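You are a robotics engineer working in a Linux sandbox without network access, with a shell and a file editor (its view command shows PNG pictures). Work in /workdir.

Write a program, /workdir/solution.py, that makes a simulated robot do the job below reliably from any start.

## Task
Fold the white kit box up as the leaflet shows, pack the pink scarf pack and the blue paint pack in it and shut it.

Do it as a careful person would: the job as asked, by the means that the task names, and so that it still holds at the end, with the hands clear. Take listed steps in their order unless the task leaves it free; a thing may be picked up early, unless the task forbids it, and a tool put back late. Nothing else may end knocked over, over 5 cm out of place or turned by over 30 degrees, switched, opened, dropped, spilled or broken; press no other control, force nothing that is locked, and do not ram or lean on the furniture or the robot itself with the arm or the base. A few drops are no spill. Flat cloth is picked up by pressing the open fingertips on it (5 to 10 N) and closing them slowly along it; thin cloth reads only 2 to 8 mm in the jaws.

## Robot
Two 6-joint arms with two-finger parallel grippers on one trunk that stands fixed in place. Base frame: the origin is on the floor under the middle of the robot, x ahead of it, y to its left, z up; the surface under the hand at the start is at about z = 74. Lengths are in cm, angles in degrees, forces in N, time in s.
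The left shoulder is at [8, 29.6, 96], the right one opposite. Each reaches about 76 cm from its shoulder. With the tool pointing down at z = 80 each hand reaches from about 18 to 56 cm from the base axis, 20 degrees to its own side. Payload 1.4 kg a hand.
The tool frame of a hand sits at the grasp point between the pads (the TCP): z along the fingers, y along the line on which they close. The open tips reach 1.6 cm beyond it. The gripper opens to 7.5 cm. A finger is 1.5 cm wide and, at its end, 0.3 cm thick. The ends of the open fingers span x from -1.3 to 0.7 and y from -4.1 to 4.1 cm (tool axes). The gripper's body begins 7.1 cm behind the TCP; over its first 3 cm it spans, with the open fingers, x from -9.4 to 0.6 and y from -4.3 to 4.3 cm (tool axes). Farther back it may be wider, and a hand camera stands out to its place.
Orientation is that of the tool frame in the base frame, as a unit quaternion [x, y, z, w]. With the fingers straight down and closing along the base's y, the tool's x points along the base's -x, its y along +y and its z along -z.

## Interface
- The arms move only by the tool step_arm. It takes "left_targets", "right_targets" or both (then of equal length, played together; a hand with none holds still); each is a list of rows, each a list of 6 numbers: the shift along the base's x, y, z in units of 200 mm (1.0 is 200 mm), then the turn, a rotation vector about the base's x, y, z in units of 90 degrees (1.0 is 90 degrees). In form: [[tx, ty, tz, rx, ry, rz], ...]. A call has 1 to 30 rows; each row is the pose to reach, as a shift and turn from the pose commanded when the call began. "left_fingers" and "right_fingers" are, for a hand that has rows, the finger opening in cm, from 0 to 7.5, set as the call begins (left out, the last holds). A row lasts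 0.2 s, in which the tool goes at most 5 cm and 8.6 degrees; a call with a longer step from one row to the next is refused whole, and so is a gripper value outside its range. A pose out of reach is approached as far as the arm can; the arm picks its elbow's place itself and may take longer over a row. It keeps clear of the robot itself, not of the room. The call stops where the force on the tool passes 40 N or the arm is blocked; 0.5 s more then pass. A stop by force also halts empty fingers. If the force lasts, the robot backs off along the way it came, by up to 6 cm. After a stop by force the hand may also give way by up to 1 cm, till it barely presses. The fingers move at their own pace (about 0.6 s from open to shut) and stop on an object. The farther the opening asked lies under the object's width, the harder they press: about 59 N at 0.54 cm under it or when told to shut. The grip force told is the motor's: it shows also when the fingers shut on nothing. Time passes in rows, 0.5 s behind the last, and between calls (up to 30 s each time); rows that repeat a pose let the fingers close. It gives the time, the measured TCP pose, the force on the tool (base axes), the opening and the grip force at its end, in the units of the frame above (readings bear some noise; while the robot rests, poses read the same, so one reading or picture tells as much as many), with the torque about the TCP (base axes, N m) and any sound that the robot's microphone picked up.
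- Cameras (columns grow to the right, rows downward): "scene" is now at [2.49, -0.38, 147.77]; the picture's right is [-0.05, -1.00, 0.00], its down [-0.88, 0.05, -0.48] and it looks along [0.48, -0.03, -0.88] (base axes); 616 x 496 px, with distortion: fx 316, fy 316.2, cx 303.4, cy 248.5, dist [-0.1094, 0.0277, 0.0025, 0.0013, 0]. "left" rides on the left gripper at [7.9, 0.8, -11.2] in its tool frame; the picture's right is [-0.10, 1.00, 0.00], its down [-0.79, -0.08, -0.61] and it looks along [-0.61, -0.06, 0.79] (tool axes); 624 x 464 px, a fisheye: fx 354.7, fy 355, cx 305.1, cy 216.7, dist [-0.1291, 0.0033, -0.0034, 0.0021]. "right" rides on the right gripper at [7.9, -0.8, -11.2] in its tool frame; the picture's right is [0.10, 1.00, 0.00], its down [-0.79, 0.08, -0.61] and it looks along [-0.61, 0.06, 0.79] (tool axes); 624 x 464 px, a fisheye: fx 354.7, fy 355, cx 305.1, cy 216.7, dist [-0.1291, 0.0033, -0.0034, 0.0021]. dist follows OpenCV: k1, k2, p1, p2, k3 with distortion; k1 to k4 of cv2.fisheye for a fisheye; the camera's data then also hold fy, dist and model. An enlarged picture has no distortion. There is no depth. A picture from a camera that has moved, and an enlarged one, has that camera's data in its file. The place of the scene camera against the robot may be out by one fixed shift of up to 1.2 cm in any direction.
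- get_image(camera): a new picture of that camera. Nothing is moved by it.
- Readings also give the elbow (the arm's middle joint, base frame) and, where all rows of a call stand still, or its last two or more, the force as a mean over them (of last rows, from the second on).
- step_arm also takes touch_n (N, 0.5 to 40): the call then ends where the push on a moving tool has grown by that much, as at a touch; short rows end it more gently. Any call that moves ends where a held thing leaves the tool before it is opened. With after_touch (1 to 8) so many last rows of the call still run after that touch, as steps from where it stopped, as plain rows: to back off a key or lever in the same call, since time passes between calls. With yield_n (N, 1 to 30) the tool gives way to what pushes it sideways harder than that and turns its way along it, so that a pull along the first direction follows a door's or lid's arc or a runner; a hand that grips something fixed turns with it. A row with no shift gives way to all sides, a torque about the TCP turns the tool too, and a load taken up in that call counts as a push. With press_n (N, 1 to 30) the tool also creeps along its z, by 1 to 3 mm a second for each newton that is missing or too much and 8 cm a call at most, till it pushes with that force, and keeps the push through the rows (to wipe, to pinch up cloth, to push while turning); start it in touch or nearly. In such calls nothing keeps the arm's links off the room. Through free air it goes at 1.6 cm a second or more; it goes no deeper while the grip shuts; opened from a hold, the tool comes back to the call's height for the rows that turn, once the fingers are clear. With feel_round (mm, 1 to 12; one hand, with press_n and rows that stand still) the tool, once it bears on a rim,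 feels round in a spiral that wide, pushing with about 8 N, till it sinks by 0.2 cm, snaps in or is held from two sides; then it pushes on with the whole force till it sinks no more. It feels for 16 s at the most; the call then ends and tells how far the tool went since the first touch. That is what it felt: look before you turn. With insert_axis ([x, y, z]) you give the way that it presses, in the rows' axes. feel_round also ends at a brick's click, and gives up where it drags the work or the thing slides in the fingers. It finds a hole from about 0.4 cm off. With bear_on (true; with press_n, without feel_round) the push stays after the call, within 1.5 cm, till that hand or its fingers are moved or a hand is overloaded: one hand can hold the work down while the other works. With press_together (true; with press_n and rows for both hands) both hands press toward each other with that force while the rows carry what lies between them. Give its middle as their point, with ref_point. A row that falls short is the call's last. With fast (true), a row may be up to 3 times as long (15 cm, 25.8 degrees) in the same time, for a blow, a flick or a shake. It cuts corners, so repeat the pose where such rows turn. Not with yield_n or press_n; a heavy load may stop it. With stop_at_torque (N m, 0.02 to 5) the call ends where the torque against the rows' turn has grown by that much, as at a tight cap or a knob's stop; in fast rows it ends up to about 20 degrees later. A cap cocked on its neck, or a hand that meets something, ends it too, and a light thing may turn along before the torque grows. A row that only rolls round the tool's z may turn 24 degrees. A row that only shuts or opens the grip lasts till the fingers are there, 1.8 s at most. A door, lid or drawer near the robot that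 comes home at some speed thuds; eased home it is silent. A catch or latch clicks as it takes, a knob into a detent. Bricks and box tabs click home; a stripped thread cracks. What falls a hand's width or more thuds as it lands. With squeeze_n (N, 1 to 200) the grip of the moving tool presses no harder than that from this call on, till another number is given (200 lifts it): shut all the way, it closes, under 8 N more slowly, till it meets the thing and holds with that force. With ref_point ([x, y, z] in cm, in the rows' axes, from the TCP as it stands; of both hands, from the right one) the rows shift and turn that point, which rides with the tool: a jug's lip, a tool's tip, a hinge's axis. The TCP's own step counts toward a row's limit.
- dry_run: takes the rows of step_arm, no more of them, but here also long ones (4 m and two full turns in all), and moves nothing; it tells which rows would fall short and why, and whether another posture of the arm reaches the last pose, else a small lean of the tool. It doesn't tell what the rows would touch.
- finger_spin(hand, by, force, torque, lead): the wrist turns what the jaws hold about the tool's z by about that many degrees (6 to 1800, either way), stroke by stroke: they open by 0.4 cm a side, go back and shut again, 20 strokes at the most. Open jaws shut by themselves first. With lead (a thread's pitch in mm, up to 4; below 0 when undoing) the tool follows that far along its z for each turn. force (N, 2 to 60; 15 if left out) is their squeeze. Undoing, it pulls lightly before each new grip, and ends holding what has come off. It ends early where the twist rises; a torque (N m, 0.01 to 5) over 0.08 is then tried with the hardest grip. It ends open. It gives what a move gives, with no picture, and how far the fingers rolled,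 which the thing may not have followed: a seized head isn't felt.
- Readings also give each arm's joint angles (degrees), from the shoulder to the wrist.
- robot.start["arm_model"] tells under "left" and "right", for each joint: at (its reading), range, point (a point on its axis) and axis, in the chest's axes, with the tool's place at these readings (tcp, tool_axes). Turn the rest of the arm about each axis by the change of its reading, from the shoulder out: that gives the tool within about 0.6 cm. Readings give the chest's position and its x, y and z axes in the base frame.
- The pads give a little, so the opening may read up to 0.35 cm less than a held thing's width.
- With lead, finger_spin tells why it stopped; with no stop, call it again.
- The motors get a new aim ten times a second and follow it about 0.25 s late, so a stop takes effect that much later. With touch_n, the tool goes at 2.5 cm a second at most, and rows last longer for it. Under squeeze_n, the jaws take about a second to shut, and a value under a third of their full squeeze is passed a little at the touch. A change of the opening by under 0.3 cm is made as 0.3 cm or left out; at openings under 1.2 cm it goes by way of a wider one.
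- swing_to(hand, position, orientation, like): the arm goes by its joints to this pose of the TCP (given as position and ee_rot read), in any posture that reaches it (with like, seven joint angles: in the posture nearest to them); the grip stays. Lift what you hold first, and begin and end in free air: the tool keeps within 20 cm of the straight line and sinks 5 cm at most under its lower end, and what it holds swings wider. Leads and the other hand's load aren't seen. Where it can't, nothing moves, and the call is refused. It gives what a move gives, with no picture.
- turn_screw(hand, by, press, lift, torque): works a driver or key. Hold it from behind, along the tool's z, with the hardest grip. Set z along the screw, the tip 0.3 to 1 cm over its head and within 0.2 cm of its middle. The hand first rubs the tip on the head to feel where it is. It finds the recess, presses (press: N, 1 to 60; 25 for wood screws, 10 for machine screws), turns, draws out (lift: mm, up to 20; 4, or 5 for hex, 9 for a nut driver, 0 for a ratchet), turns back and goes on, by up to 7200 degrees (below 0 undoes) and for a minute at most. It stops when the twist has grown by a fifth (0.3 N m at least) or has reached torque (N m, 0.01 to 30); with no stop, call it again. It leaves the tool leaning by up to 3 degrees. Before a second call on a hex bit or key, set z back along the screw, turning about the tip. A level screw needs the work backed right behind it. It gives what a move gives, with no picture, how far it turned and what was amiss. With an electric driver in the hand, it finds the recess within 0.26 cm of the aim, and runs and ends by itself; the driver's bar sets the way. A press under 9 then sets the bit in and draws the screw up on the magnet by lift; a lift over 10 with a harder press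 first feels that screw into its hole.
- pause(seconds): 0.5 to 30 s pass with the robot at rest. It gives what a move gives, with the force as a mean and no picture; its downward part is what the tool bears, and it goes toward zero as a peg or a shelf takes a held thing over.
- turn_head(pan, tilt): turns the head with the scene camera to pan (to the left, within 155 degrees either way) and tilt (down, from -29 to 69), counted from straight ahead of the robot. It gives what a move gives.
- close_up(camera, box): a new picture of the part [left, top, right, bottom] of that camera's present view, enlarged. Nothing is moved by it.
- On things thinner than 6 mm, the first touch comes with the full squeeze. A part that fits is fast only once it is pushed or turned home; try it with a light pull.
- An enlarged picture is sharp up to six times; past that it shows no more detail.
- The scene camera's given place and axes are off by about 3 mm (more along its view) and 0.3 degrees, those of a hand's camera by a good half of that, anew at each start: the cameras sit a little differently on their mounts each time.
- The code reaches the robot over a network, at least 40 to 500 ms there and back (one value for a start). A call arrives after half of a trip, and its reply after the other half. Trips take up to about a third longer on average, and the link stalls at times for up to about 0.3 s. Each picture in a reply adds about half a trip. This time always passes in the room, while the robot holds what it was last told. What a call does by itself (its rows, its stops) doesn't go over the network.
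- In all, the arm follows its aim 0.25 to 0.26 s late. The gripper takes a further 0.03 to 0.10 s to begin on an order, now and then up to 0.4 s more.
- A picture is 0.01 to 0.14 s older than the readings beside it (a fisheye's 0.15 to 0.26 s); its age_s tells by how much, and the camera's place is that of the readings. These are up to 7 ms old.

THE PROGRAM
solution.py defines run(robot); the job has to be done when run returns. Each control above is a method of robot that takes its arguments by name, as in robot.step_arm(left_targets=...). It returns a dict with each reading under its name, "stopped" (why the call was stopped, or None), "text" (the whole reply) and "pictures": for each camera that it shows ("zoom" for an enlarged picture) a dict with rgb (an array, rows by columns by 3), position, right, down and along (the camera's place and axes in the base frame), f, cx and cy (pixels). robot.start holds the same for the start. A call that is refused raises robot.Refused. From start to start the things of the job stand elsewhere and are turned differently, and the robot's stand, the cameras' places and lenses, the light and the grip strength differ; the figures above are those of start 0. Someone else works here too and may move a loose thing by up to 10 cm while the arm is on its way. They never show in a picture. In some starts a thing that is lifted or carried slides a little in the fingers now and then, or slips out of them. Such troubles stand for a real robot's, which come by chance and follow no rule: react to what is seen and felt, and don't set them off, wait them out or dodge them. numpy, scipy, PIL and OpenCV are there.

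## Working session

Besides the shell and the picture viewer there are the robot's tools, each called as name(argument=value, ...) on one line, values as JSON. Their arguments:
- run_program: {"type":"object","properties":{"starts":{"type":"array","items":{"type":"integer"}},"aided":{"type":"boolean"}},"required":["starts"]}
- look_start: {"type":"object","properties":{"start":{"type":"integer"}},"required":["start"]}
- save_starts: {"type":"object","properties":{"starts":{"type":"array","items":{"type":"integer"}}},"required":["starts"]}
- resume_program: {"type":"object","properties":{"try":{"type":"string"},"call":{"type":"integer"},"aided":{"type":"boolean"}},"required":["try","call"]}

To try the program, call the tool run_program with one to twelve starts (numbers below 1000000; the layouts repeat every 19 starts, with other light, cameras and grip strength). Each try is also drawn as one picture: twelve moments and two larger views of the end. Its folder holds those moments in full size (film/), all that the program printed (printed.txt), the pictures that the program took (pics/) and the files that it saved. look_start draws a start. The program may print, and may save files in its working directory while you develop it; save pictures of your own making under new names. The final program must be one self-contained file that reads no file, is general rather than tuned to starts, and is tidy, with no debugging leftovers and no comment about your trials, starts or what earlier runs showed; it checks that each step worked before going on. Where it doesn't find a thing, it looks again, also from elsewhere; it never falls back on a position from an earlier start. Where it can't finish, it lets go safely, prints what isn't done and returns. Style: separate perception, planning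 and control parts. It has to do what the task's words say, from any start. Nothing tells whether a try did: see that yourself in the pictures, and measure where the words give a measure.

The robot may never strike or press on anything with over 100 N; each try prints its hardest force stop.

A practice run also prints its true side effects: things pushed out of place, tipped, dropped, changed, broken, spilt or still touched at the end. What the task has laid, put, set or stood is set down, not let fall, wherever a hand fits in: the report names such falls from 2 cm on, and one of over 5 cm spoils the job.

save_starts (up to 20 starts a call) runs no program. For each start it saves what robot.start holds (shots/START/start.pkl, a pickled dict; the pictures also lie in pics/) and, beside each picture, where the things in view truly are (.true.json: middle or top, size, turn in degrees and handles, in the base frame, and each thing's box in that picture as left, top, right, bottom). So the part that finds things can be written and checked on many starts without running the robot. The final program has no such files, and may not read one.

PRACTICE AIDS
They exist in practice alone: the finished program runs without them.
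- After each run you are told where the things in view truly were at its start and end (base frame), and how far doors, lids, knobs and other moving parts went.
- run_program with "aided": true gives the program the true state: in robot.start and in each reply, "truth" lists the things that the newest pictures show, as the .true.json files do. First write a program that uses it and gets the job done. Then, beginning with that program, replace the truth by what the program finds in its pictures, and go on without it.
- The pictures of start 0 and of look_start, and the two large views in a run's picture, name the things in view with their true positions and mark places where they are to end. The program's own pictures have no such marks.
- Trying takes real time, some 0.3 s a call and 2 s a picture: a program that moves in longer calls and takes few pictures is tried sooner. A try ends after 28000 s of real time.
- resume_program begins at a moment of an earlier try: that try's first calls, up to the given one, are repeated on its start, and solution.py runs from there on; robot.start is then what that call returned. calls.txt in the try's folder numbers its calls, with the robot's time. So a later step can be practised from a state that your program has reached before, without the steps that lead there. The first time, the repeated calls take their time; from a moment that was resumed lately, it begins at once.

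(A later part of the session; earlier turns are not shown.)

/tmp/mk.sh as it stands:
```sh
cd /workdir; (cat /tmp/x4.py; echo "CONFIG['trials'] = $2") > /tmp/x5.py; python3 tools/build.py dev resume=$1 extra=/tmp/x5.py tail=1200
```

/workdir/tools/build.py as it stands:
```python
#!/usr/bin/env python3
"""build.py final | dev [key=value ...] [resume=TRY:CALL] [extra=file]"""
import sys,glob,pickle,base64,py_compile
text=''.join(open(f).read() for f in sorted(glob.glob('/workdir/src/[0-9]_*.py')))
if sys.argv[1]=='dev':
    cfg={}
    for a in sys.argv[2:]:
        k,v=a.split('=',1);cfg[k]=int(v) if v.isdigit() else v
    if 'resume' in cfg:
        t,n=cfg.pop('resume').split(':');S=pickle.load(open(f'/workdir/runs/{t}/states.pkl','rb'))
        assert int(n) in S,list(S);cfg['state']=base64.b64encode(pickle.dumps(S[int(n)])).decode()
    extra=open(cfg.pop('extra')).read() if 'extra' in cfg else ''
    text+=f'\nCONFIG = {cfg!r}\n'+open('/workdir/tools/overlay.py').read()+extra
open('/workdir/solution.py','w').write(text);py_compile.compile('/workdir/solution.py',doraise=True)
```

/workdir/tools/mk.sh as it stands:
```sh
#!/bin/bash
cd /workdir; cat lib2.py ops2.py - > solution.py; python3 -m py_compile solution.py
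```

resume_program(try="108_start155", call=274, aided=true)

```text
start 155: the program ran to its end; ended at 687 s after 87 calls; force stops 0; side effects: none; picture: runs/111_start155/film.png
truly, at the start (base frame, cm): white kit box middle [37.0, -15.9, 74.1], turned 117.0 degrees; pink scarf pack middle [47.4, 8.2, 75.0], turned -151.0 degrees; white kit box inside top [36.9, -16.0, 74.3], turned 117.0 degrees; blue paint pack middle [64.7, 6.3, 74.9], turned -66.0 degrees; white kit box back wall middle [27.5, -20.8, 74.1], turned to -0.0 degrees (shut 90.0, open 0.0); white kit box right back ear middle [22.4, -10.9, 74.1], turned to 0.0 degrees (shut 90.0, open 0.0); white kit box right side middle [31.9, -6.0, 74.1], turned to 0.0 degrees (shut 90.0, open 0.0); white kit box lid middle [18.4, -25.5, 74.1], turned to 0.0 degrees (shut 90.0, open 0.0); white kit box left back ear middle [32.7, -30.8, 74.1], turned to 0.0 degrees (shut 90.0, open 0.0); white kit box right lid wing middle [13.5, -16.6, 74.1], turned to 0.0 degrees (shut 90.0, open 0.0); white kit box left side middle [42.2, -25.9, 74.1], turned to 0.0 degrees (shut 90.0, open 0.0); white kit box front wall middle [46.5, -11.0, 74.1], turned to -0.0 degrees (shut 90.0, open 0.0); white kit box right front ear middle [41.4, -1.0, 74.1], turned to -0.0 degrees (shut 90.0, open 0.0); white kit box left lid wing middle [22.8, -34.7, 74.1], turned to 0.0 degrees (shut 90.0, open 0.0); white kit box wall top middle [49.1, -9.7, 74.1], turned to -0.0 degrees (shut 90.0, open 0.0); white kit box left front ear middle [51.7, -20.9, 74.1], turned to -0.0 degrees (shut 90.0, open 0.0)
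truly, at the end (base frame, cm): white kit box middle [35.5, -15.2, 74.2], turned 117.0 degrees; pink scarf pack middle [47.4, 8.2, 75.0], turned -151.0 degrees; white kit box inside top [35.3, -15.3, 74.3], turned 117.0 degrees; blue paint pack middle [64.7, 6.3, 74.9], turned -66.0 degrees; kit box leaflet middle [46.4, -44.2, 87.3], turned -140.0 degrees; white kit box left lid wing middle [21.2, -34.0, 74.2], turned to 0.2 degrees (shut 90.0, open 0.0); white kit box left back ear middle [31.1, -24.2, 76.9], turned to 87.3 degrees (shut 90.0, open 0.0); white kit box left side middle [39.5, -23.1, 76.7], turned to 85.8 degrees (shut 90.0, open 0.0); white kit box lid middle [16.9, -24.8, 74.1], turned to 0.0 degrees (shut 90.0, open 0.0); white kit box back wall middle [25.9, -20.1, 74.1], turned to 0.0 degrees (shut 90.0, open 0.0); white kit box right back ear middle [21.7, -11.9, 76.7], turned to -7.3 degrees (shut 90.0, open 0.0); white kit box left front ear middle [49.2, -18.5, 76.7], turned to -7.7 degrees (shut 90.0, open 0.0); white kit box right lid wing middle [11.9, -15.9, 74.2], turned to 0.1 degrees (shut 90.0, open 0.0); white kit box right side middle [31.4, -7.3, 76.7], turned to 84.5 degrees (shut 90.0, open 0.0); white kit box front wall middle [45.0, -10.3, 74.2], turned to -0.0 degrees (shut 90.0, open 0.0); white kit box wall top middle [47.6, -9.0, 74.2], turned to 6.8 degrees (shut 90.0, open 0.0)
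truly, parts that move: white kit box back wall turns from 90 (shut) to 0 (open) degrees: -0 at the start, -0.1 to 0.2 on the way, 0 at the end; white kit box right back ear turns from 90 (shut) to 0 (open) degrees: 0 at the start, -7.3 to 0 on the way, -7.3 at the end; white kit box right side turns from 90 (shut) to 0 (open) degrees: 0 at the start, 0 to 84.5 on the way, 84.5 at the end; white kit box lid turns from 90 (shut) to 0 (open) degrees: 0 at the start, 0 to 0 on the way, 0 at the end; white kit box left back ear turns from 90 (shut) to 0 (open) degrees: 0 at the start, 0 to 87.6 on the way, 87.3 at the end; white kit box right lid wing turns from 90 (shut) to 0 (open) degrees: 0 at the start, 0 to 0.1 on the way, 0.1 at the end; white kit box left side turns from 90 (shut) to 0 (open) degrees: 0 at the start, 0 to 85.8 on the way, 85.8 at the end; white kit box front wall turns from 90 (shut) to 0 (open) degrees: -0 at the start, -0.6 to -0 on the way, -0 at the end
{'sq': 14, 'inset': 0.95, 'later': None, 'least': 4.8, 'rows': 4, 'pre': 0} out-1.5 w6.98 [46° w5.35 1/-1/-0] => 1/-1
{'sq': 14, 'inset': 0.95, 'later': None, 'least': 3.6, 'rows': 4, 'pre': 0} out-1.4 w6.91 [46° w5.33 1/-1/-0] => 1/-1
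{'sq': 14, 'inset': 0.95, 'later': None, 'least': 3.6, 'rows': 2, 'pre': 0} out-1.5 w6.98 [45° w4.90 1/-1/-0] => 1/-1
{'sq': 10, 'inset': 0.95, 'later': 18, 'least': 3.6, 'rows': 4, 'pre': 0} out-1.5 w7.00 [45° w3.65 1/-1/-0] => 1/-1
{'sq': 10, 'inset': 0.95, 'later': 18, 'least': 3.6, 'rows': 4, 'pre': 7} out-1.6 w7.00 w6.95[46° w4.90 2/-1/-0] => 2/-1
{'sq': 10, 'inset': 0.2, 'later': 14, 'least': 3.6, 'rows': 4, 'pre': 0} out-0.8 w6.26 [46° w3.67 7/-1/-0] => 7/-1
```

```bash
sed -i 's/shown = {k: x for k, x in T.items() if any(k in t for t in CONFIG\[.trials.\])}/shown = " ".join(f"{k}={x}" for k, x in T.items() if any(k in t for t in CONFIG["trials"]))/; s/s = f.{shown} out{out:.1f} w{opening:.2f} ./s = f"{shown} out{out:.1f} w{opening:.2f} r{np.degrees(np.arcsin((hand.frame.axes.T @ hand.arms.pose(hand.name).axes)[2,1]))*st.flip:.1f} "/' /tmp/x4.py; sh /tmp/mk.sh 108_start155:274 "[dict(seat=-2.5,sq=8,later=14,least=4), dict(seat=-3.5,sq=5,later=14,least=4,pre=1), dict(seat=-5,sq=4,later=14,least=4,pre=1), dict(seat=-3.5,sq=5,later=14,least=4),dict(seat=-3.5,sq=5,later=18,least=4,push=24,pre=1)]"
```

```text
(no output)
```

resume_program(try="108_start155", call=274, aided=true)

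```text
start 155: the program ran to its end; ended at 548 s after 16 calls; force stops 0; side effects: none; picture: runs/112_start155/film.png
truly, at the start (base frame, cm): white kit box middle [37.0, -15.9, 74.1], turned 117.0 degrees; pink scarf pack middle [47.4, 8.2, 75.0], turned -151.0 degrees; white kit box inside top [36.9, -16.0, 74.3], turned 117.0 degrees; blue paint pack middle [64.7, 6.3, 74.9], turned -66.0 degrees; white kit box back wall middle [27.5, -20.8, 74.1], turned to -0.0 degrees (shut 90.0, open 0.0); white kit box right back ear middle [22.4, -10.9, 74.1], turned to 0.0 degrees (shut 90.0, open 0.0); white kit box right side middle [31.9, -6.0, 74.1], turned to 0.0 degrees (shut 90.0, open 0.0); white kit box lid middle [18.4, -25.5, 74.1], turned to 0.0 degrees (shut 90.0, open 0.0); white kit box left back ear middle [32.7, -30.8, 74.1], turned to 0.0 degrees (shut 90.0, open 0.0); white kit box right lid wing middle [13.5, -16.6, 74.1], turned to 0.0 degrees (shut 90.0, open 0.0); white kit box left side middle [42.2, -25.9, 74.1], turned to 0.0 degrees (shut 90.0, open 0.0); white kit box front wall middle [46.5, -11.0, 74.1], turned to -0.0 degrees (shut 90.0, open 0.0); white kit box right front ear middle [41.4, -1.0, 74.1], turned to -0.0 degrees (shut 90.0, open 0.0); white kit box left lid wing middle [22.8, -34.7, 74.1], turned to 0.0 degrees (shut 90.0, open 0.0); white kit box wall top middle [49.1, -9.7, 74.1], turned to -0.0 degrees (shut 90.0, open 0.0); white kit box left front ear middle [51.7, -20.9, 74.1], turned to -0.0 degrees (shut 90.0, open 0.0)
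truly, at the end (base frame, cm): white kit box middle [36.3, -14.8, 74.2], turned 118.0 degrees; pink scarf pack middle [47.4, 8.2, 75.0], turned -151.0 degrees; white kit box inside top [36.2, -14.8, 74.3], turned 118.0 degrees; blue paint pack middle [64.7, 6.3, 74.9], turned -66.0 degrees; kit box leaflet middle [46.4, -44.2, 87.3], turned -140.0 degrees; white kit box left lid wing middle [22.2, -33.6, 74.2], turned to 0.3 degrees (shut 90.0, open 0.0); white kit box left back ear middle [32.1, -23.7, 76.9], turned to 87.6 degrees (shut 90.0, open 0.0); white kit box left side middle [40.4, -22.6, 76.7], turned to 85.8 degrees (shut 90.0, open 0.0); white kit box lid middle [17.8, -24.5, 74.1], turned to 0.0 degrees (shut 90.0, open 0.0); white kit box back wall middle [26.8, -19.7, 74.2], turned to -0.0 degrees (shut 90.0, open 0.0); white kit box right back ear middle [22.6, -11.5, 76.7], turned to -7.3 degrees (shut 90.0, open 0.0); white kit box right lid wing middle [12.8, -15.6, 74.2], turned to 0.1 degrees (shut 90.0, open 0.0); white kit box left front ear middle [50.1, -18.0, 76.7], turned to -7.6 degrees (shut 90.0, open 0.0); white kit box right side middle [32.2, -6.9, 76.7], turned to 84.5 degrees (shut 90.0, open 0.0); white kit box front wall middle [45.8, -9.8, 74.1], turned to -0.0 degrees (shut 90.0, open 0.0); white kit box wall top middle [48.4, -8.5, 74.2], turned to 9.0 degrees (shut 90.0, open 0.0)
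truly, parts that move: white kit box back wall turns from 90 (shut) to 0 (open) degrees: -0 at the start, -0 to 0.2 on the way, -0 at the end; white kit box right back ear turns from 90 (shut) to 0 (open) degrees: 0 at the start, -7.3 to 0 on the way, -7.3 at the end; white kit box right side turns from 90 (shut) to 0 (open) degrees: 0 at the start, 0 to 84.5 on the way, 84.5 at the end; white kit box lid turns from 90 (shut) to 0 (open) degrees: 0 at the start, 0 to 0 on the way, 0 at the end; white kit box left back ear turns from 90 (shut) to 0 (open) degrees: 0 at the start, 0 to 87.6 on the way, 87.6 at the end; white kit box right lid wing turns from 90 (shut) to 0 (open) degrees: 0 at the start, 0 to 0.1 on the way, 0.1 at the end; white kit box left side turns from 90 (shut) to 0 (open) degrees: 0 at the start, 0 to 85.8 on the way, 85.8 at the end; white kit box front wall turns from 90 (shut) to 0 (open) degrees: -0 at the start, -0.6 to -0 on the way, -0 at the end
seat=-2.5 sq=8 push=18 later=14 least=4 pre=0 out-1.1 w6.77 r-2.8 [46° w5.15 9/-1/-0] => 9/-1
```

```bash
cd /workdir; ls; ls runs | tail -30; cat /tmp/mk.sh; wc -l src/*
```

```text
__pycache__
lib0.py
lib1.py
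lib2.py
ops1.py
ops2.py
pics
runs
shots
solution.py
src
start0
tools
096_start23
097_start23
098_start32
098_start33
098_start34
098_start35
098_start36
098_start37
098_start42
098_start45
099_start45
100_start45
101_start45
102_start45
103_start38
103_start39
103_start40
103_start41
103_start44
103_start49
103_start50
103_start64
107_start50
108_start120
108_start145
108_start155
109_start155
110_start155
111_start155
112_start155
cd /workdir; (cat /tmp/x4.py; echo "CONFIG['trials'] = $2") > /tmp/x5.py; python3 tools/build.py dev resume=$1 extra=/tmp/x5.py tail=1200
   465 src/1_model.py
   463 src/2_perception.py
   278 src/3_planning.py
   368 src/4_control.py
  1148 src/5_steps.py
  2722 total
```

```bash
cd /workdir; grep -n "^class \|^def " src/5_steps.py; sed -n '/^class Straddle/,/^class Overfold/p' src/5_steps.py
```

```text
8:def leaning(lean, flip, pitch):
13:def spring_back(angle):
18:def spare_box(ways, box, without=()):
27:class Step:
49:class HeldStep(Step):
80:class Straddle:
123:class CreaseStep(Step):
143:class Lift(CreaseStep):
177:class Overfold(CreaseStep):
207:class FoldAstride(CreaseStep):
263:class FoldEar(HeldStep):
323:def ridge(wall):
328:def front_edge(box):
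333:class FrontStep(HeldStep):
354:class RaiseFront(FrontStep):
397:class RollFront(FrontStep):
492:class LockFront(Step):
524:class PackStep(Step):
563:class PutPack(PackStep):
613:class DrawPack(PackStep):
716:def on_lid(wall, lid, along, inside=0.):
723:class Fork:
748:class LidStep(Step):
775:class RaiseLid(LidStep):
823:class ShutLid(LidStep):
890:class PressLid(ShutLid):
910:class Slide(Step):
968:def due_steps(progress):
1018:class Job:
1139:def run(robot):
class Straddle:
    """Poses of a hand whose fingers stand on both sides of a crease and close across it."""

    def __init__(self, hinge, away, length, flip, pitch, shift):
        self.length, self.flip, self.pitch, self.out, self.along = length, flip, pitch, heading(away), heading(away - 90)
        self.origin, self.upright = np.r_[hinge, 0] - shift * flip * self.along, down(away - 90 * flip, pitch)
        self.corner = max(.7 * sin(pitch), -1.3 * sin(pitch))        # how far a tipped finger's corner hangs down

    def pose(self, out, up, roll=0., push=0., opening=0.):
        """The inner fingertip so far out from the crease and so high, the hand rolled inward and pushing down."""
        return Pose(self.origin + out * self.out + (up + self.corner) * Z, rot(self.along, roll) @ self.upright,
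                    -push * Z, TIP - self.flip * opening / 2 * Y)

    def feet(self):
        return [self.origin - 2 * self.out, self.origin + (self.length + 1.5) * self.out]

    def seat(self, hand, angle, inset, squeeze, push, least):
        """Sets one fingertip inside the crease and draws the other along the table against the panel's edge."""
        span = self.length * cos(angle) + inset
        opening = min(7.4, span + 1)
        hand.approach(self.pose(-inset - .2, 7, opening=opening), opening)
        hand.go(self.pose(-inset - .2, 1.2, opening=opening), step=2.5)
        hand.go(self.pose(-inset - .2, 0, opening=opening), step=.5, wait=1)
        hand.go(centred(self.pose(-inset - .2, .2, -1, push, opening)), step=1.2)
        hand.go(centred(self.pose(-inset, .2, -1, push, span + .1)), least, squeeze_n=squeeze, wait=7)

    def pinch(self, hand, angle, inset):
        """Takes a raised panel upright between the fingers; gives the fingertips' distance from the crease."""
        radius = max(self.length * (1 - sin(angle)), self.length / 2)
        if angle > 45:
            astride = self.pose(radius * cos(angle), radius * sin(angle))
            hand.approach(raised(astride, 5), 4.5)
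            hand.go(astride, step=2)
            hand.go(self.pose(0, .2 + radius, 0, 2), 0, squeeze_n=50, wait=5)
        else:
            self.seat(hand, angle, inset, 10, 8, 0)
            rise = radius / (1 - sin(angle))
            hand.go([self.pose(self.length / 2 * cos(a), .2 + rise * (sin(a) - sin(angle)), 0, 2)
                     for a in np.linspace(angle, 90, 4)[1:]], 0, squeeze_n=50, wait=3)
        hand.expect_grip(.1, .8)
        return radius


class CreaseStep(Step):
    """A step on the crease of a side, the wall top, the flap or a wing."""
    LENGTHS = {'side': 4.98, 'top': 5.5, 'flap': 4.17, 'wing': 4.17}
    SHIFTS = {'side': (0, -3, 3), 'top': (0, -1.5, 1.5), 'flap': (0, -3, 3), 'wing': (0, -1.5, 1.5)}

    def __init__(self, name):
        self.name, self.kind = name, name.split()[-1]

    def ways(self, scene, box):
        ways, panel = [], PANELS[self.name]
        for flip, pitch, shift in itertools.product((1, -1), range(-15, 31, 5), self.SHIFTS[self.kind]):
            straddle = Straddle(panel.hinge, panel.away, self.LENGTHS[self.kind], flip, pitch, shift)
            ways += [Way(hand, self.key_poses(straddle), .6 * abs(pitch) + abs(shift), straddle.feet(), straddle=straddle)
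                     for hand in SIGN]
        return spare_box(ways, box, carried_by(self.name))

    def doubts(self, box):
        return [angles_of(self.name)]


class Lift(CreaseStep):
    """Prises a panel off the table: holds it by its edge and rolls over the inner fingertip."""
    ROLL, PUSH = 48, 18

    def __init__(self, name):
        super().__init__(name)
        self.inset = min(1.4, 6.45 - self.LENGTHS[self.kind])
        self.expected = 15 if self.kind == 'top' else 28

    def __str__(self):
        return f'lift the {self.name}'

    def key_poses(self, straddle):
        places = (-self.inset, .2), (-self.inset, 7), (-self.inset, .2, self.ROLL, 15)
        return [straddle.pose(*place, opening=7.4) for place in places]

    def folds(self, box):
        return {self.name: self.expected}

    def perform(self, eyes, way):
        hand, straddle = Hand(eyes, way.hand, eyes.scene.box), way.straddle
        straddle.seat(hand, hand.frame[self.name], self.inset, 14, self.PUSH, straddle.length - .7)
        opening = hand.opening()
        out = (hand.tip() - straddle.origin) @ straddle.out - opening / 2
        top = self.ROLL
        if opening < self.inset + straddle.length * cos(self.ROLL):        # it stands already, or the squeeze alone has lifted it
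            top, self.expected = 0, 50
        hand.go([straddle.pose(out, .2, roll, self.PUSH, opening - roll / 80) for roll in np.linspace(0, top, 5)[1:]],
                step=10, swing=25, fast=True)
        hand.go(straddle.pose(out, .3, top, 4, hand.opening()))
        hand.go(straddle.pose(out, .5, top, 0, 7.4), 7.4, wait=1)
        hand.go([straddle.pose(out - .5, 3, .8 * top, 0, 7.4), straddle.pose(out - 1, 7, 0, 0, 7.4)])


class Overfold(CreaseStep):
```

```bash
cd /workdir; cat /tmp/x4.py; sed -n '/^def due_steps/,$p' src/5_steps.py
```

```text
def perform(self, eyes, way):
    st = way.straddle
    DEV['trace'] = False
    for T in CONFIG['trials']:
        T = dict(dict(seat=-1, sq=14, push=18, inset=.95, later=None, least=4.8, rows=4, top=48, pre=0, dz=.2), **T); v = type('T', (), T); shown = " ".join(f"{k}={x}" for k, x in T.items() if any(k in t for t in CONFIG["trials"]))
        hand = Hand(eyes, way.hand, eyes.scene.box); push, inset = v.push, v.inset
        span = st.length + inset; opening = min(7.4, span + 1)
        def tell():
            p = hand.arms.pose(hand.name); ax = hand.frame.axes.T @ p.axes
            eyes.whole()
            return f"[{np.degrees(np.arcsin(ax[2,1]))*st.flip:.0f}° w{hand.opening():.2f} {TRUE['wall top']['now']:.0f}/{TRUE['inner wall']['now']:.0f}/{TRUE['front wall']['now']:.0f}]"
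        hand.travel(st.pose(-inset - .2, 7, opening=opening), opening)
        hand.go(st.pose(-inset - .2, 1.2, opening=opening), step=2.5)
        hand.go(st.pose(-inset - .2, 0, opening=opening), step=.5, wait=1)
        hand.go(centred(st.pose(-inset - .2, .2, v.seat, push, opening)), step=1.2)
        hand.go(centred(st.pose(-inset, .2, v.seat, push, span + .1)), v.least, squeeze_n=v.sq, wait=7)
        opening = hand.opening(); out = (hand.tip() - st.origin) @ st.out - opening / 2
        s = f"{shown} out{out:.1f} w{opening:.2f} r{np.degrees(np.arcsin((hand.frame.axes.T @ hand.arms.pose(hand.name).axes)[2,1]))*st.flip:.1f} "
        try:
            if v.pre: hand.go(st.pose(out, .2, v.pre, push, opening), step=10, swing=25, fast=True); s += f'w{hand.opening():.2f}'
            hand.go([st.pose(out, v.dz, roll, push, opening - roll / 80) for roll in np.linspace(v.pre, v.top, v.rows + 1)[1:]], step=14, swing=25, fast=True, squeeze_n=v.later or v.sq)
            s += tell()
            hand.go(st.pose(out, .3, v.top, 4, hand.opening())); hand.go(st.pose(out, .5, v.top, 0, 7.4), 7.4, wait=1)
            hand.go([st.pose(out - .5, 3, .8 * v.top, 0, 7.4), st.pose(out - 1, 7, 0, 0, 7.4)]); hand.park()
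        except Retry as e:
            s += ' STOP ' + tell(); DEV['job'].clear_hands()
        eyes.look(eyes.scene.box.folded({n: TRUE[n]['now'] for n in ('wall top', 'inner wall')}))
        OUT.append(s + f" => {TRUE['wall top']['now']:.0f}/{TRUE['inner wall']['now']:.0f}")
        if TRUE['wall top']['now'] + TRUE['inner wall']['now'] > CONFIG.get('enough', 8): break
    LOG[:] = OUT
    raise KeyboardInterrupt
OUT = []
Lift.perform = perform
_plan = Job.plan
Job.plan = lambda self, steps: _plan(self, [Lift('wall top')])
_run2 = _run
def _run(robot):
    with suppress(KeyboardInterrupt): _run2(robot)
def due_steps(progress):
    """The steps that may be done next, in the leaflet's order; none when the box is packed and shut."""
    box = progress.box

    def first_of(*stages):
        return next((steps for steps in stages if steps), [])

    def stand(name, least, beyond):
        """A panel is lifted till it can be pinched; what has been tried often gives way to the other."""
        lift, overfold = Lift(name), Overfold(name, beyond)
        enough = np.clip(18 + 8 * progress.tries[str(overfold)] - 3 * max(progress.tries[str(lift)] - 2, 0), 8, 45)
        return [] if box[name] >= least else [overfold if box[name] >= enough else lift]

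    def short_of_square(step):
        """The step, if its crease is short of square; the oftener it has been tried, the less is asked."""
        return [step] if box[step.name] < (88 if 'wing' in step.name else 85) - progress.tries[str(step)] else []

    def square(name, least, beyond):
        return stand(name, least, beyond) or short_of_square(FoldAstride(name))

    def side(name):
        free = max(box[NAMES[k]] for k in carried_by(name)[1:]) < 30
        return square(name, 68, 48) if free else stand(name, 58, 48)

    def ears(end):
        steps = []
        for name in (f'{side} {end} ear' for side in SIDES):
            steps += [FoldEar(name, 114)] if box[name] < 45 else short_of_square(FoldEar(name, 150))
        return steps

    pressed = progress.tries[str(LockFront())]
    if not progress.locked:
        if box['front wall'] > 84 and curl(box) > 150 and pressed <= progress.tries[str(RollFront())]:
            return [LockFront()]
        if box['front wall'] + curl(box) > 66:
            return [RollFront()]
        lift = [Lift('wall top')] if front_edge(box)[2] < .8 else []
        return first_of(side('right side') + side('left side'), ears('back') + (lift or ears('front')), [RaiseFront()])
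    if not pressed:
        return [LockFront()]
    if box['back wall'] + box['lid'] > max(174 - 3 * progress.tries[str(PressLid())], 166):
        return []
    if box['back wall'] + box['lid'] > 150:
        return [PressLid()]
    if on_lid(box['back wall'], box['lid'], LID)[2] > 3.5 and len(progress.packed) == len(PACK_SIZES):
        return [ShutLid()]
    return first_of(ears('back'), [PutPack(name) for name in PACK_SIZES if name not in progress.packed],
                    stand('flap', 52, 32) + square('right wing', 55, 32) + square('left wing', 55, 32), [RaiseLid()])


class Job:
    """Looks, chooses the next step, does it and looks again, till the box is shut."""
    TRIES = 9

    def __init__(self, robot):
        self.robot, self.scene = robot, Scene()
        self.arms = Arms(robot, self.scene)
        self.eyes = Eyes(self.arms)
        self.tries, self.last = Counter(), None

    def progress(self):
        return Progress(self.scene.box, self.scene.locked, frozenset(self.scene.packed), self.tries)

    def agenda(self, step):
        """This step and those that should follow, each with the box as it should be by then."""
        progress, agenda = self.progress(), []
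        while step and len(agenda) < 12:
            agenda.append((step, progress.box))
            progress = step.outcome(progress)
            step = next(iter(due_steps(progress)), None)
        return agenda

    def at_once(self, scene, steps, least):
        """The first of these steps for which there is a way with the box where it is, and that way."""
        return next(((step, way) for step in steps for way in [scene.choose(step, scene.box, least)] if way), None)

    def after_slide(self, scene, steps, least):
        """A slide of the box that allows one of these steps, and its way."""
        slide = Slide()
        return next(((slide, way) for step in sorted(steps, key=lambda step: isinstance(step, DrawPack))
                     for way in [scene.better_place(self.agenda(step), slide, least)] if way), None)

    def after_clearing(self, scene, steps, least):
        """The drawing aside of a pack that hinders these steps or the slide that they need, and its way."""
        others = [name for name in scene.packs if all(step.pack != name for step in steps)]
        for names in [[name] for name in others] + [others] * (len(others) > 1):
            cleared = scene.without(names)
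            found = self.at_once(cleared, steps, least) or self.after_slide(cleared, steps, least)
            if found:
                needed = found[1].needed(scene.box)
                found = self.at_once(scene, [DrawPack(name, needed) for name in names], FAIR)
            if found:
                return found
        return None

    def plan(self, steps):
        """One of these steps with a way of doing it, or else a move of the box or a pack that allows one."""
        means = self.at_once, self.after_slide, self.after_clearing
        options = list(itertools.product((GOOD, FAIR), means))
        if isinstance(self.last, Slide):
            options.insert(1, options.pop(len(means)))
        wanted = [step for put in steps for step in (DrawPack(put.pack), put)] if steps[0].pack else steps
        for least, mean in options:
            found = mean(self.scene, wanted, least)
            if found:
                return found
        raise Trouble(f'no way was found to {steps[0]}')

    def clear_hands(self):
        """Takes both hands off the work, the higher one first."""
        hands = sorted(SIGN, key=lambda hand: -self.arms.pose(hand).point[2])
        for hand in hands * 3:
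            with suppress(Retry, self.robot.Refused):
                self.arms.withdraw(hand)
        return all(self.arms.parked.values())

    def prepare(self):
        for hand in SIGN:
            self.arms.park(hand)
        self.eyes.survey()
        for hand in SIGN:
            for _ in range(3):
                before = self.scene.box
                calibrated = self.eyes.calibrate(hand)
                self.eyes.look(before)
                if calibrated and norm(self.scene.box.rim() - before.rim()).max() < .5:
                    break
            else:
                raise Trouble(f'the {hand} arm could not be calibrated')

    def attempt(self, step, way):
        """Does a step and measures what came of it."""
        scene, before, folds, failed = self.scene, self.scene.box, {}, False
        try:
            step.perform(self.eyes, way)
            folds = step.outcome(self.progress()).box.angles
            for hand in SIGN:
                self.arms.park(hand)
        except (Retry, self.robot.Refused) as reason:
            print(f'{step}: {reason}; looking again')
            failed = True
            if not self.clear_hands():
                raise Trouble('the hands could not be drawn back') from reason
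        if not scene.locked and self.arms.clicks() >= TABS:
            scene.locked = True
            self.eyes.look(scene.box.folded(LOCKED))
        else:
            self.eyes.look(scene.box.folded(folds), step.doubts(scene.box))
        gains = [scene.box[name] - before[name] for name in step.folds(before)]
        if norm(scene.box.origin - before.origin) + .3 * abs(scene.box.yaw - before.yaw) > 2:
            scene.failures.clear()
        elif failed or gains and sum(gains) < 1:
            scene.failures.append((str(step), way))

    def finish(self):
        while True:
            steps = due_steps(self.progress())
            if not steps:
                return
            self.eyes.look_round()
            if steps[0].pack or (self.last and self.last.pack):
                self.eyes.look_at_packs()
                steps = due_steps(self.progress())
            step, way = self.plan(steps)
            self.tries[str(step)] += 1
            if self.tries[str(step)] > self.TRIES * (1 + isinstance(step, Slide)):
                raise Trouble(f'could not {step}')
            self.attempt(step, way)
            self.last = step


def run(robot):
    job = Job(robot)
    try:
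        job.prepare()
        job.finish()
        print('The box is folded, packed and shut.')
    except (Trouble, Retry, robot.Refused) as trouble:
        job.clear_hands()
        left = [str(step) for step, _ in job.agenda(due_steps(job.progress())[0])] if job.scene.box else ['the whole job']
        print(f'Stopped: {trouble}. Not done: {", ".join(left)}.')
```

```bash
cd /workdir; sed -n 1,78p src/5_steps.py; sed -n '/^class Hand/,$p' src/4_control.py; grep -n "def angles_of" -A8 src/*.py; cat /tmp/a.py
```

```text
# ============================================================================= steps of the job

Progress = namedtuple('Progress', 'box locked packed tries')


def leaning(lean, flip, pitch):
    """Tool axes that close along u, with the fingers tipped toward u by lean."""
    return rot(-Y, lean) @ down(-90 * flip, pitch)


def spring_back(angle):
    """Where a crease comes to rest after it has been bent this far."""
    return .67 * angle - 11


def spare_box(ways, box, without=()):
    """Makes those ways dearer in which the hand would brush raised parts of the box."""
    points = box.local(box.rim(1.2, without))
    for way in ways:
        tcp, axes = stacked(way.poses)
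        way.cost += 12 * max(0, .5 - hand_gap(tcp + axes @ TIP, axes, way.opening, points).min())
    return ways


class Step:
    """A piece of the job: its ways, its motions, what should come of it and what has to be measured after it."""
    pack = None

    def roles(self, scene, box, hand):
        """For each part that the other hand plays: its ways, and the key poses of the step that go with it."""
        return []

    def rate(self, scene, box, ways, places):
        """The ease of these ways (columns), were the box at each of the places (rows)."""
        return scene.rate(ways, places)

    def outcome(self, progress):
        return progress._replace(box=progress.box.folded(self.folds(progress.box)))

    def folds(self, box):
        return {}

    def doubts(self, box):
        return []


class HeldStep(Step):
    """A step during which the other hand holds the blank down with its shut fingertips."""

    def roles(self, scene, box, hand):
        ways, points = [], np.r_[box.rim(1.2), scene.loose_points()]
        angles = np.array(list(itertools.product((-15, 0, 15, 30, 42), range(-45, 46, 15), range(-105, 106, 30))))
        costs = .3 * (abs(angles[:, 0] - 10) + abs(angles[:, 1])) + .04 * abs(angles[:, 2])
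        for spot in self.spots(box):
            point = np.r_[spot, CARD]
            tip = box.world(point)
            axes = down(atan(*(tip - shoulder(hand))[1::-1]), angles[:, 0], angles[:, 1]) @ rot(Z, angles[:, 2])
            tips, near = np.tile(tip, (len(axes), 1)), points[norm(points - tip) < 18]
            gap = np.minimum(hand_gap(tips, axes, 0, near), hand_gap(tips + 3 * Z, axes, 0, near))
            usable = (gap > .5) & (scene.ease(hand, tips + 8 * Z - axes @ TIP, axes) > FAIR)
            ways += [Way(hand, [Pose(point, box.axes.T @ axes[k], -13 * Z)], costs[k] + 8 * max(0, 1.5 - gap[k]), point)
                     for k in np.flatnonzero(usable)]
        return [(ways, slice(None))]

    def perform(self, eyes, way):
        box, press = eyes.scene.box, way.helpers[0].poses[0]
        holder, hand, spot = Hand(eyes, OTHER[way.hand], box), Hand(eyes, way.hand, box), pushing(press, NO_FORCE)
        holder.approach(raised(spot, 8), 0)
        holder.go([raised(spot, .8), raised(spot, -.25)], step=2)
        holder.go(press._replace(point=holder.tip()), step=1)
        self.work(hand, way, box)
        hand.park()
        holder.go([spot, raised(spot, 8)], step=2)


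# -------------------------------------------------------------------- panels that lie on the table
class Hand:
    """One hand at work in a frame."""

    def __init__(self, eyes, name, frame):
        self.eyes, self.arms, self.name, self.frame = eyes, eyes.arms, name, frame

    def opening(self):
        return self.arms.opening(self.name)

    def tip(self):
        return self.frame.local(self.arms.pose(self.name).point)

    def travel(self, pose, opening=None):
        self.arms.travel(self.name, in_world(self.frame, pose), opening)

    def approach(self, pose, opening):
        """Comes to a pose over the box and, unless the other hand holds it, looks whether the box is still there."""
        self.travel(pose, opening)
        if self.arms.parked[OTHER[self.name]]:
            self.eyes.check_box(self.name)

    def go(self, poses, opening=None, **options):
        self.arms.move({self.name: [poses] if isinstance(poses, Pose) else poses}, {self.name: opening},
                       self.frame, **options)

    def grip(self, opening, squeeze=200, wait=2):
        self.arms.grip(self.name, opening, squeeze, wait)

    def expect_grip(self, least, most):
        if self.opening() > most:
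            self.dwell(1)
        if not least <= self.opening() <= most:
            raise Retry(f'the {self.name} fingers read {self.opening():.2f} cm')

    def dwell(self, seconds=8):
        """Holds a crease bent, so that it takes more of the bend."""
        self.arms.call('pause', seconds=seconds)

    def park(self):
        self.arms.park(self.name)
src/2_perception.py:226:def angles_of(name):
src/2_perception.py-227-    return [{name: angle} for angle in range(-40 if name.endswith('ear') else 0, 125, 2)]
src/2_perception.py-228-
src/2_perception.py-229-
src/2_perception.py-230-def front_angles(walls, curls):
src/2_perception.py-231-    """Sets of angles of the front wall's three creases; the upper one takes most of the curl."""
src/2_perception.py-232-    tops = [(both, min(.9 * both, .2 * both + 38)) for both in curls]
src/2_perception.py-233-    return [{'front wall': wall, 'wall top': top, 'inner wall': both - top} for wall in walls for both, top in tops]
src/2_perception.py-234-
import glob,re,os,pickle,numpy as np,sys
kind=sys.argv[1]
for r in sorted(glob.glob('runs/*')):
    if not os.path.exists(r+'/states.pkl') or int(r[5:8])<int(sys.argv[2]): continue
    S=pickle.load(open(r+'/states.pkl','rb')); K=sorted(S); t=open(r+'/log.txt').read()
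    for m in re.finditer(r'^\[(\d+)\] \d+s > lift the (?:left |right )?'+kind+r' (left|right) e(\d+) c\d+ flip=(-?1) pitch=(-?\d+) at=\((.*?)\)(.*?)   =: at',t,re.M|re.S):
        n=int(m[1]); 
        if 'been moved' in m[7] or n==K[-1]: continue
        a,b=S[n],S[K[K.index(n)+1]]; name=[x for x in b['true'] if x.endswith(kind) and x in m[0].split('\n')[0]][0]
        rows=re.findall(r'\] [lr] \((.*?)\)\((.*?)\) F \((.*?)\) box \((.*?)\)',m[7]); rows=[[np.array(x.split(),float) for x in row] for row in rows]
        k=[i for i,x in enumerate(rows) if x[2][2]>9][:3]
        if len(k)<2: print(r[5:],n,'odd');continue
        seat,roll=rows[k[1]],rows[k[1]+1]; i,o=sorted(seat[:2],key=lambda p:p[0]); bx=a['box']
        sh=np.array([8,29.6 if m[2]=='left' else -29.6]); u=np.array([np.cos(np.radians(bx[2])),np.sin(np.radians(bx[2]))]); p=np.array(bx[:2])+13.3*u-sh
        rel=(bx[2]-np.degrees(np.arctan2(p[1],p[0]))+180)%360-180
        print(f"{r[5:8]}_{r[14:]:3} {n} {m[2][0]} e{m[3]:2} f{m[4]:2} p{m[5]:2} far{np.hypot(*p):.0f} rel{rel:4.0f} in {i[0]-seat[3][0]:.1f} {i[2]:4.1f} out {o[0]-seat[3][0]:.1f} {o[2]:4.1f} w {np.linalg.norm(seat[0]-seat[1]):.1f}>{np.linalg.norm(roll[0]-roll[1]):.1f} zin {min(roll[0][2],roll[1][2]):4.1f} {'BLK' if 'blocked' in m[7] else '   '} {a['true'][name]['now']:.0f}>{b['true'][name]['now']:.0f}")
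```

```bash
cd /workdir; sed -n '/^class Eyes/,/^class Hand/p' src/4_control.py; sed -n '/^def search_box/,/^def find_leaflet/p' src/2_perception.py
```

```text
class Eyes:
    """Takes pictures and keeps the scene up to date."""
    HEAD_POSES = ((-8, 62), (-30, 58), (15, 58))

    def __init__(self, arms):
        self.arms, self.scene = arms, arms.scene
        self.correction, self.white, self.wide = np.zeros(6), {}, None

    def view(self, picture, camera='scene'):
        if camera != 'scene':
            view = View(picture, white=self.white.get(camera))
        else:
            shadows = np.concatenate([arm_shadow(hand, self.arms.joints(hand)) for hand in SIGN])
            view = View(picture, shadows, self.white.get(camera))
            view.shift(self.correction, view.position)
        self.white.setdefault(camera, view.white)
        return view

    def whole(self):
        self.wide = self.view(self.arms.call('get_image', camera='scene')['pictures']['scene'])
        return self.wide

    def zoom(self, points, margin=3.):
        """An enlarged scene picture that holds these points."""
        points = points[points[:, 0] > min(CHEST_FRONT + 2, points[:, 0].max() - 5)]
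        pixels = self.wide.project(np.r_[points + margin * heading(45) * 1.4, points - margin * heading(45) * 1.4])
        size = np.array(self.wide.table.shape[::-1])
        half = size / 2 * np.clip((np.ptp(pixels, axis=0) / size).max(), 1 / 6, 1)
        middle = np.clip((pixels.min(0) + pixels.max(0)) / 2, half, size - half)
        window = [int(k) for k in np.r_[middle - half, middle + half]]
        return self.view(self.arms.call('close_up', camera='scene', box=window)['pictures']['zoom'])

    def from_hand(self, hand):
        """A picture from a hand's camera, placed where that camera truly is."""
        view = self.view(self.arms.call('get_image', camera=hand)['pictures'][hand], hand)
        (tcp, axes), error, true = self.arms.read(hand), self.scene.errors[hand], self.arms.pose(hand)
        true_tcp, true_axes = true.point + true.axes @ (error.camera_shift - TIP), true.axes @ error.camera_turn
        view.shift(np.r_[true_tcp - tcp, turn_vector(true_axes @ axes.T)], tcp)
        return view, true_tcp, true_axes

    def search_box(self, box, yaws, reach, panels=None):
        """Seeks a box folded like this one within reach of it, judging by these panels."""
        top = TopView(self.whole())
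        table = self.scene.table or top.borders([])
        if table is None:
            return None
        places, best = search_box(top, table, box, yaws, reach), None
        for _ in range(2):
            fits = [fit_box(top.view, place, (), (2, 1.5, 1, .6), panels) for place in places]
            best = max(fits, key=lambda fit: certainty(top.view, fit, panels))
            places = [best] + [box.at(best.x + x, best.y + y, best.yaw + yaw)
                               for x, y, yaw in itertools.product((-2, 2), (-1.5, 1.5), (-5, 5))]
        return best if certainty(top.view, best, panels) > .25 else None

    def survey(self):
        """Finds the blank, the table, the leaflet and the packs, and the scene camera's own error."""
        scene = self.scene
        for pan, tilt in self.HEAD_POSES:
            self.arms.call('turn_head', pan=pan, tilt=tilt)
            scene.box = self.search_box(Box(0, 0, 0), range(-180, 180, 4), np.inf)
            if scene.box:
                break
        else:
            raise Trouble('the blank was not found')
        view = self.zoom(scene.box.rim())
        for reaches in ((1, .6), (.4, .3), (.2, .2)):
            scene.box = fit_box(view, scene.box, reaches=reaches)
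            motion, scene.box = fit_scene_camera(view, scene.box, self.correction, reaches[-1])
            self.correction = self.correction + motion
        self.look_round()

    def look_round(self):
        """Finds the table's borders, the leaflet and the packs that are not packed yet."""
        scene, top = self.scene, TopView(self.whole())
        if scene.table is None:
            scene.table = top.borders(scene.box.outlines())
        scene.leaflet = find_leaflet(top, scene.table, scene.box, scene.leaflet)
        for name in set(PACK_SIZES) - set(scene.packed):
            pack, fit = find_pack(top.view, name, scene.table)
            if fit > (.6 if name in scene.packs else .2):
                scene.packs[name] = pack

    def calibrate(self, hand):
        """Learns an arm's errors from its camera's pictures of the blank."""
        arms, scene, sightings = self.arms, self.scene, []
        picture, (tcp, axes) = arms.call('get_image', camera=hand)['pictures'][hand], arms.read(hand)
        camera = (np.array(picture['position']) - tcp) @ axes, np.array(picture['along']) @ axes
        for pose in scene.viewpoints(hand, camera, 14):
            try:
                arms.travel(hand, pose, 7.5)
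            except Retry:
                continue
            view, tcp, axes = self.from_hand(hand)
            sighting = sight_hand(view, scene.box, arms.joints(hand), tcp, axes, 3 if len(sightings) > 2 else 7.5)
            if sighting:
                sightings.append(sighting)
            if sighting and len(sightings) in (1, 3, 7):
                scene.errors[hand], _ = fit_arm(hand, sightings)
        arms.park(hand)
        if len(sightings) < 7:
            return False
        scene.errors[hand], misfits = fit_arm(hand, sightings)
        return np.median(misfits) < 5

    def relocate(self, box, steady):
        """Finds the box's place by these panels, where it was or else round about."""
        def closely(box):
            view = self.zoom(box.rim())
            found = fit_box(view, box, reaches=(1.5, 1, .6, .3), panels=steady)
            return certainty(view, found, steady), view, found

        sightings = [closely(box)]
        for (pan, tilt), reach in zip(self.HEAD_POSES[1:] + self.HEAD_POSES[:1], (18, 24, 30)):
            if sightings[0][0] < .8:
                other = self.search_box(box, np.arange(box.yaw - 60, box.yaw + 61, 4), reach, steady)
                sightings += [closely(other)] if other else []
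            sureness, view, found = max(sightings, key=lambda sighting: sighting[0])
            if sureness > .35:
                return view, found
            self.arms.call('turn_head', pan=pan, tilt=tilt)
        raise Trouble('the box was lost from sight')

    def look(self, box, doubts=()):
        """Measures the box, expected to be like this one; doubts are lists of angles among which to search."""
        scene = self.scene
        moved = {k for candidates in doubts for name in candidates[0] for k in carried_by(name)}
        view, box = self.relocate(box, [k for k in range(len(NAMES)) if k not in moved])
        for candidates in doubts:
            box = scan_creases(view, box, candidates)
        free = [name for name in NAMES[1:] if not (scene.locked and name in LOCKED)]
        box = fit_box(view, box, free, (.4, .3, .2))
        for name in free:
            share, count = match(view, box, [NAMES.index(name)])
            if share < .3 and count > 10 and name not in ('wall top', 'inner wall'):
                box = fit_box(view, scan_creases(view, box, angles_of(name), margin=6), [name], (.3, .2))
        scene.box = box

    def check_box(self, hand):
        """Makes sure that the box is still where it was seen."""
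        box = self.scene.box
        view = self.zoom(box.rim())
        if match(view, box)[1] < 60:
            view = self.from_hand(hand)[0]
        found, seen = fit_box(view, box, reaches=(.5, .3)), Edges(view, box).points
        share, count = match(view, found)
        if count > 25 and len(seen) and (share < .25 or norm(found.world(box.local(seen)) - seen).mean() > .5):
            raise Retry('the box has been moved')

    def check_pack(self, hand, pack):
        """Makes sure that a pack under a hand is still where it was seen."""
        if not shows_pack(self.from_hand(hand)[0], pack):
            raise Retry(f'the {pack.name} has been moved')

    def seek_pack(self, name):
        """A pack, sought on the table and in the box, if need be with the head turned."""
        box, table = self.scene.box, self.scene.table
        for pan, tilt in self.HEAD_POSES[1:] + self.HEAD_POSES[:1]:
            sightings = [find_pack(self.whole(), name, table)]
            if sightings[0][1] < .6:
                sightings.append(find_pack(self.zoom(box.outlines()[0]), name, table, CARD))
            rough = max(sightings, key=lambda sighting: sighting[1])[0]
            if rough:
                inside = abs(box.local(rough.origin)[:2]).max() < HALF_DEPTH
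                pack, fit = find_pack(self.zoom(rough.corners()), name, table, CARD * inside)
                if fit > .3:
                    return pack
            self.arms.call('turn_head', pan=pan, tilt=tilt)
        raise Trouble(f'the {name} was not found')

    def look_at_packs(self):
        """Finds the packs, and tells those that lie well in the box from those that are loose."""
        scene, found = self.scene, {name: self.seek_pack(name) for name in PACK_SIZES}
        stowed = [Pack(name, *scene.box.local(pack.origin)[:2], pack.yaw - scene.box.yaw, pack.floor) for name, pack in found.items()]
        stowed = [pack for pack in stowed if well_packed(pack, slack=.6)]
        scene.packed = {pack.name: pack for pack in stowed if len(stowed) == len(found) or in_one_half(pack)}
        scene.packs = {name: pack for name, pack in found.items() if name not in scene.packed}


class Hand:
def search_box(top, table, box, yaws, reach, count=6):
    """The likeliest places, within reach of it, of a box like this: its outline runs along the table's blue, none inside."""
    def slopes(image):
        return np.gradient(cv2.GaussianBlur(np.float32(image), (0, 0), 1.2))

    clear = ndimage.binary_erosion(top.seen, iterations=3)
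    against = np.maximum.reduce([top.table, .3 * (top.seen & (top.light < np.log(90))), .1 * (outside(table, top.points) > 1)])
    images = [-slope * clear for slope in slopes(top.table)] + [-.1 * against]
    middle, places = box.at(45, 0, 0), []
    anchor = tuple(int(k) for k in top.cells(middle.origin) // 16)
    for yaw in yaws:
        shape = top.mask(middle.at(middle.x, middle.y, yaw).outlines())
        score = sum(cv2.filter2D(np.float32(image), -1, np.float32(kernel), anchor=anchor, borderType=cv2.BORDER_CONSTANT)
                    for image, kernel in zip(images, [*slopes(shape), ndimage.binary_erosion(shape, iterations=2)]))
        best = np.unravel_index(np.where(norm(top.points - box.origin) < reach, score, -np.inf).argmax(), score.shape)
        places.append((score[best], *top.points[best][:2], yaw))
    chosen = []
    for _, x, y, yaw in sorted(places, reverse=True):
        if all(np.hypot(x - other.x, y - other.y) > 2 or abs(wrap(yaw - other.yaw)) > 8 for other in chosen):
            chosen.append(box.at(x, y, yaw))
    return chosen[:count]


def find_leaflet(top, table, box, before):
```

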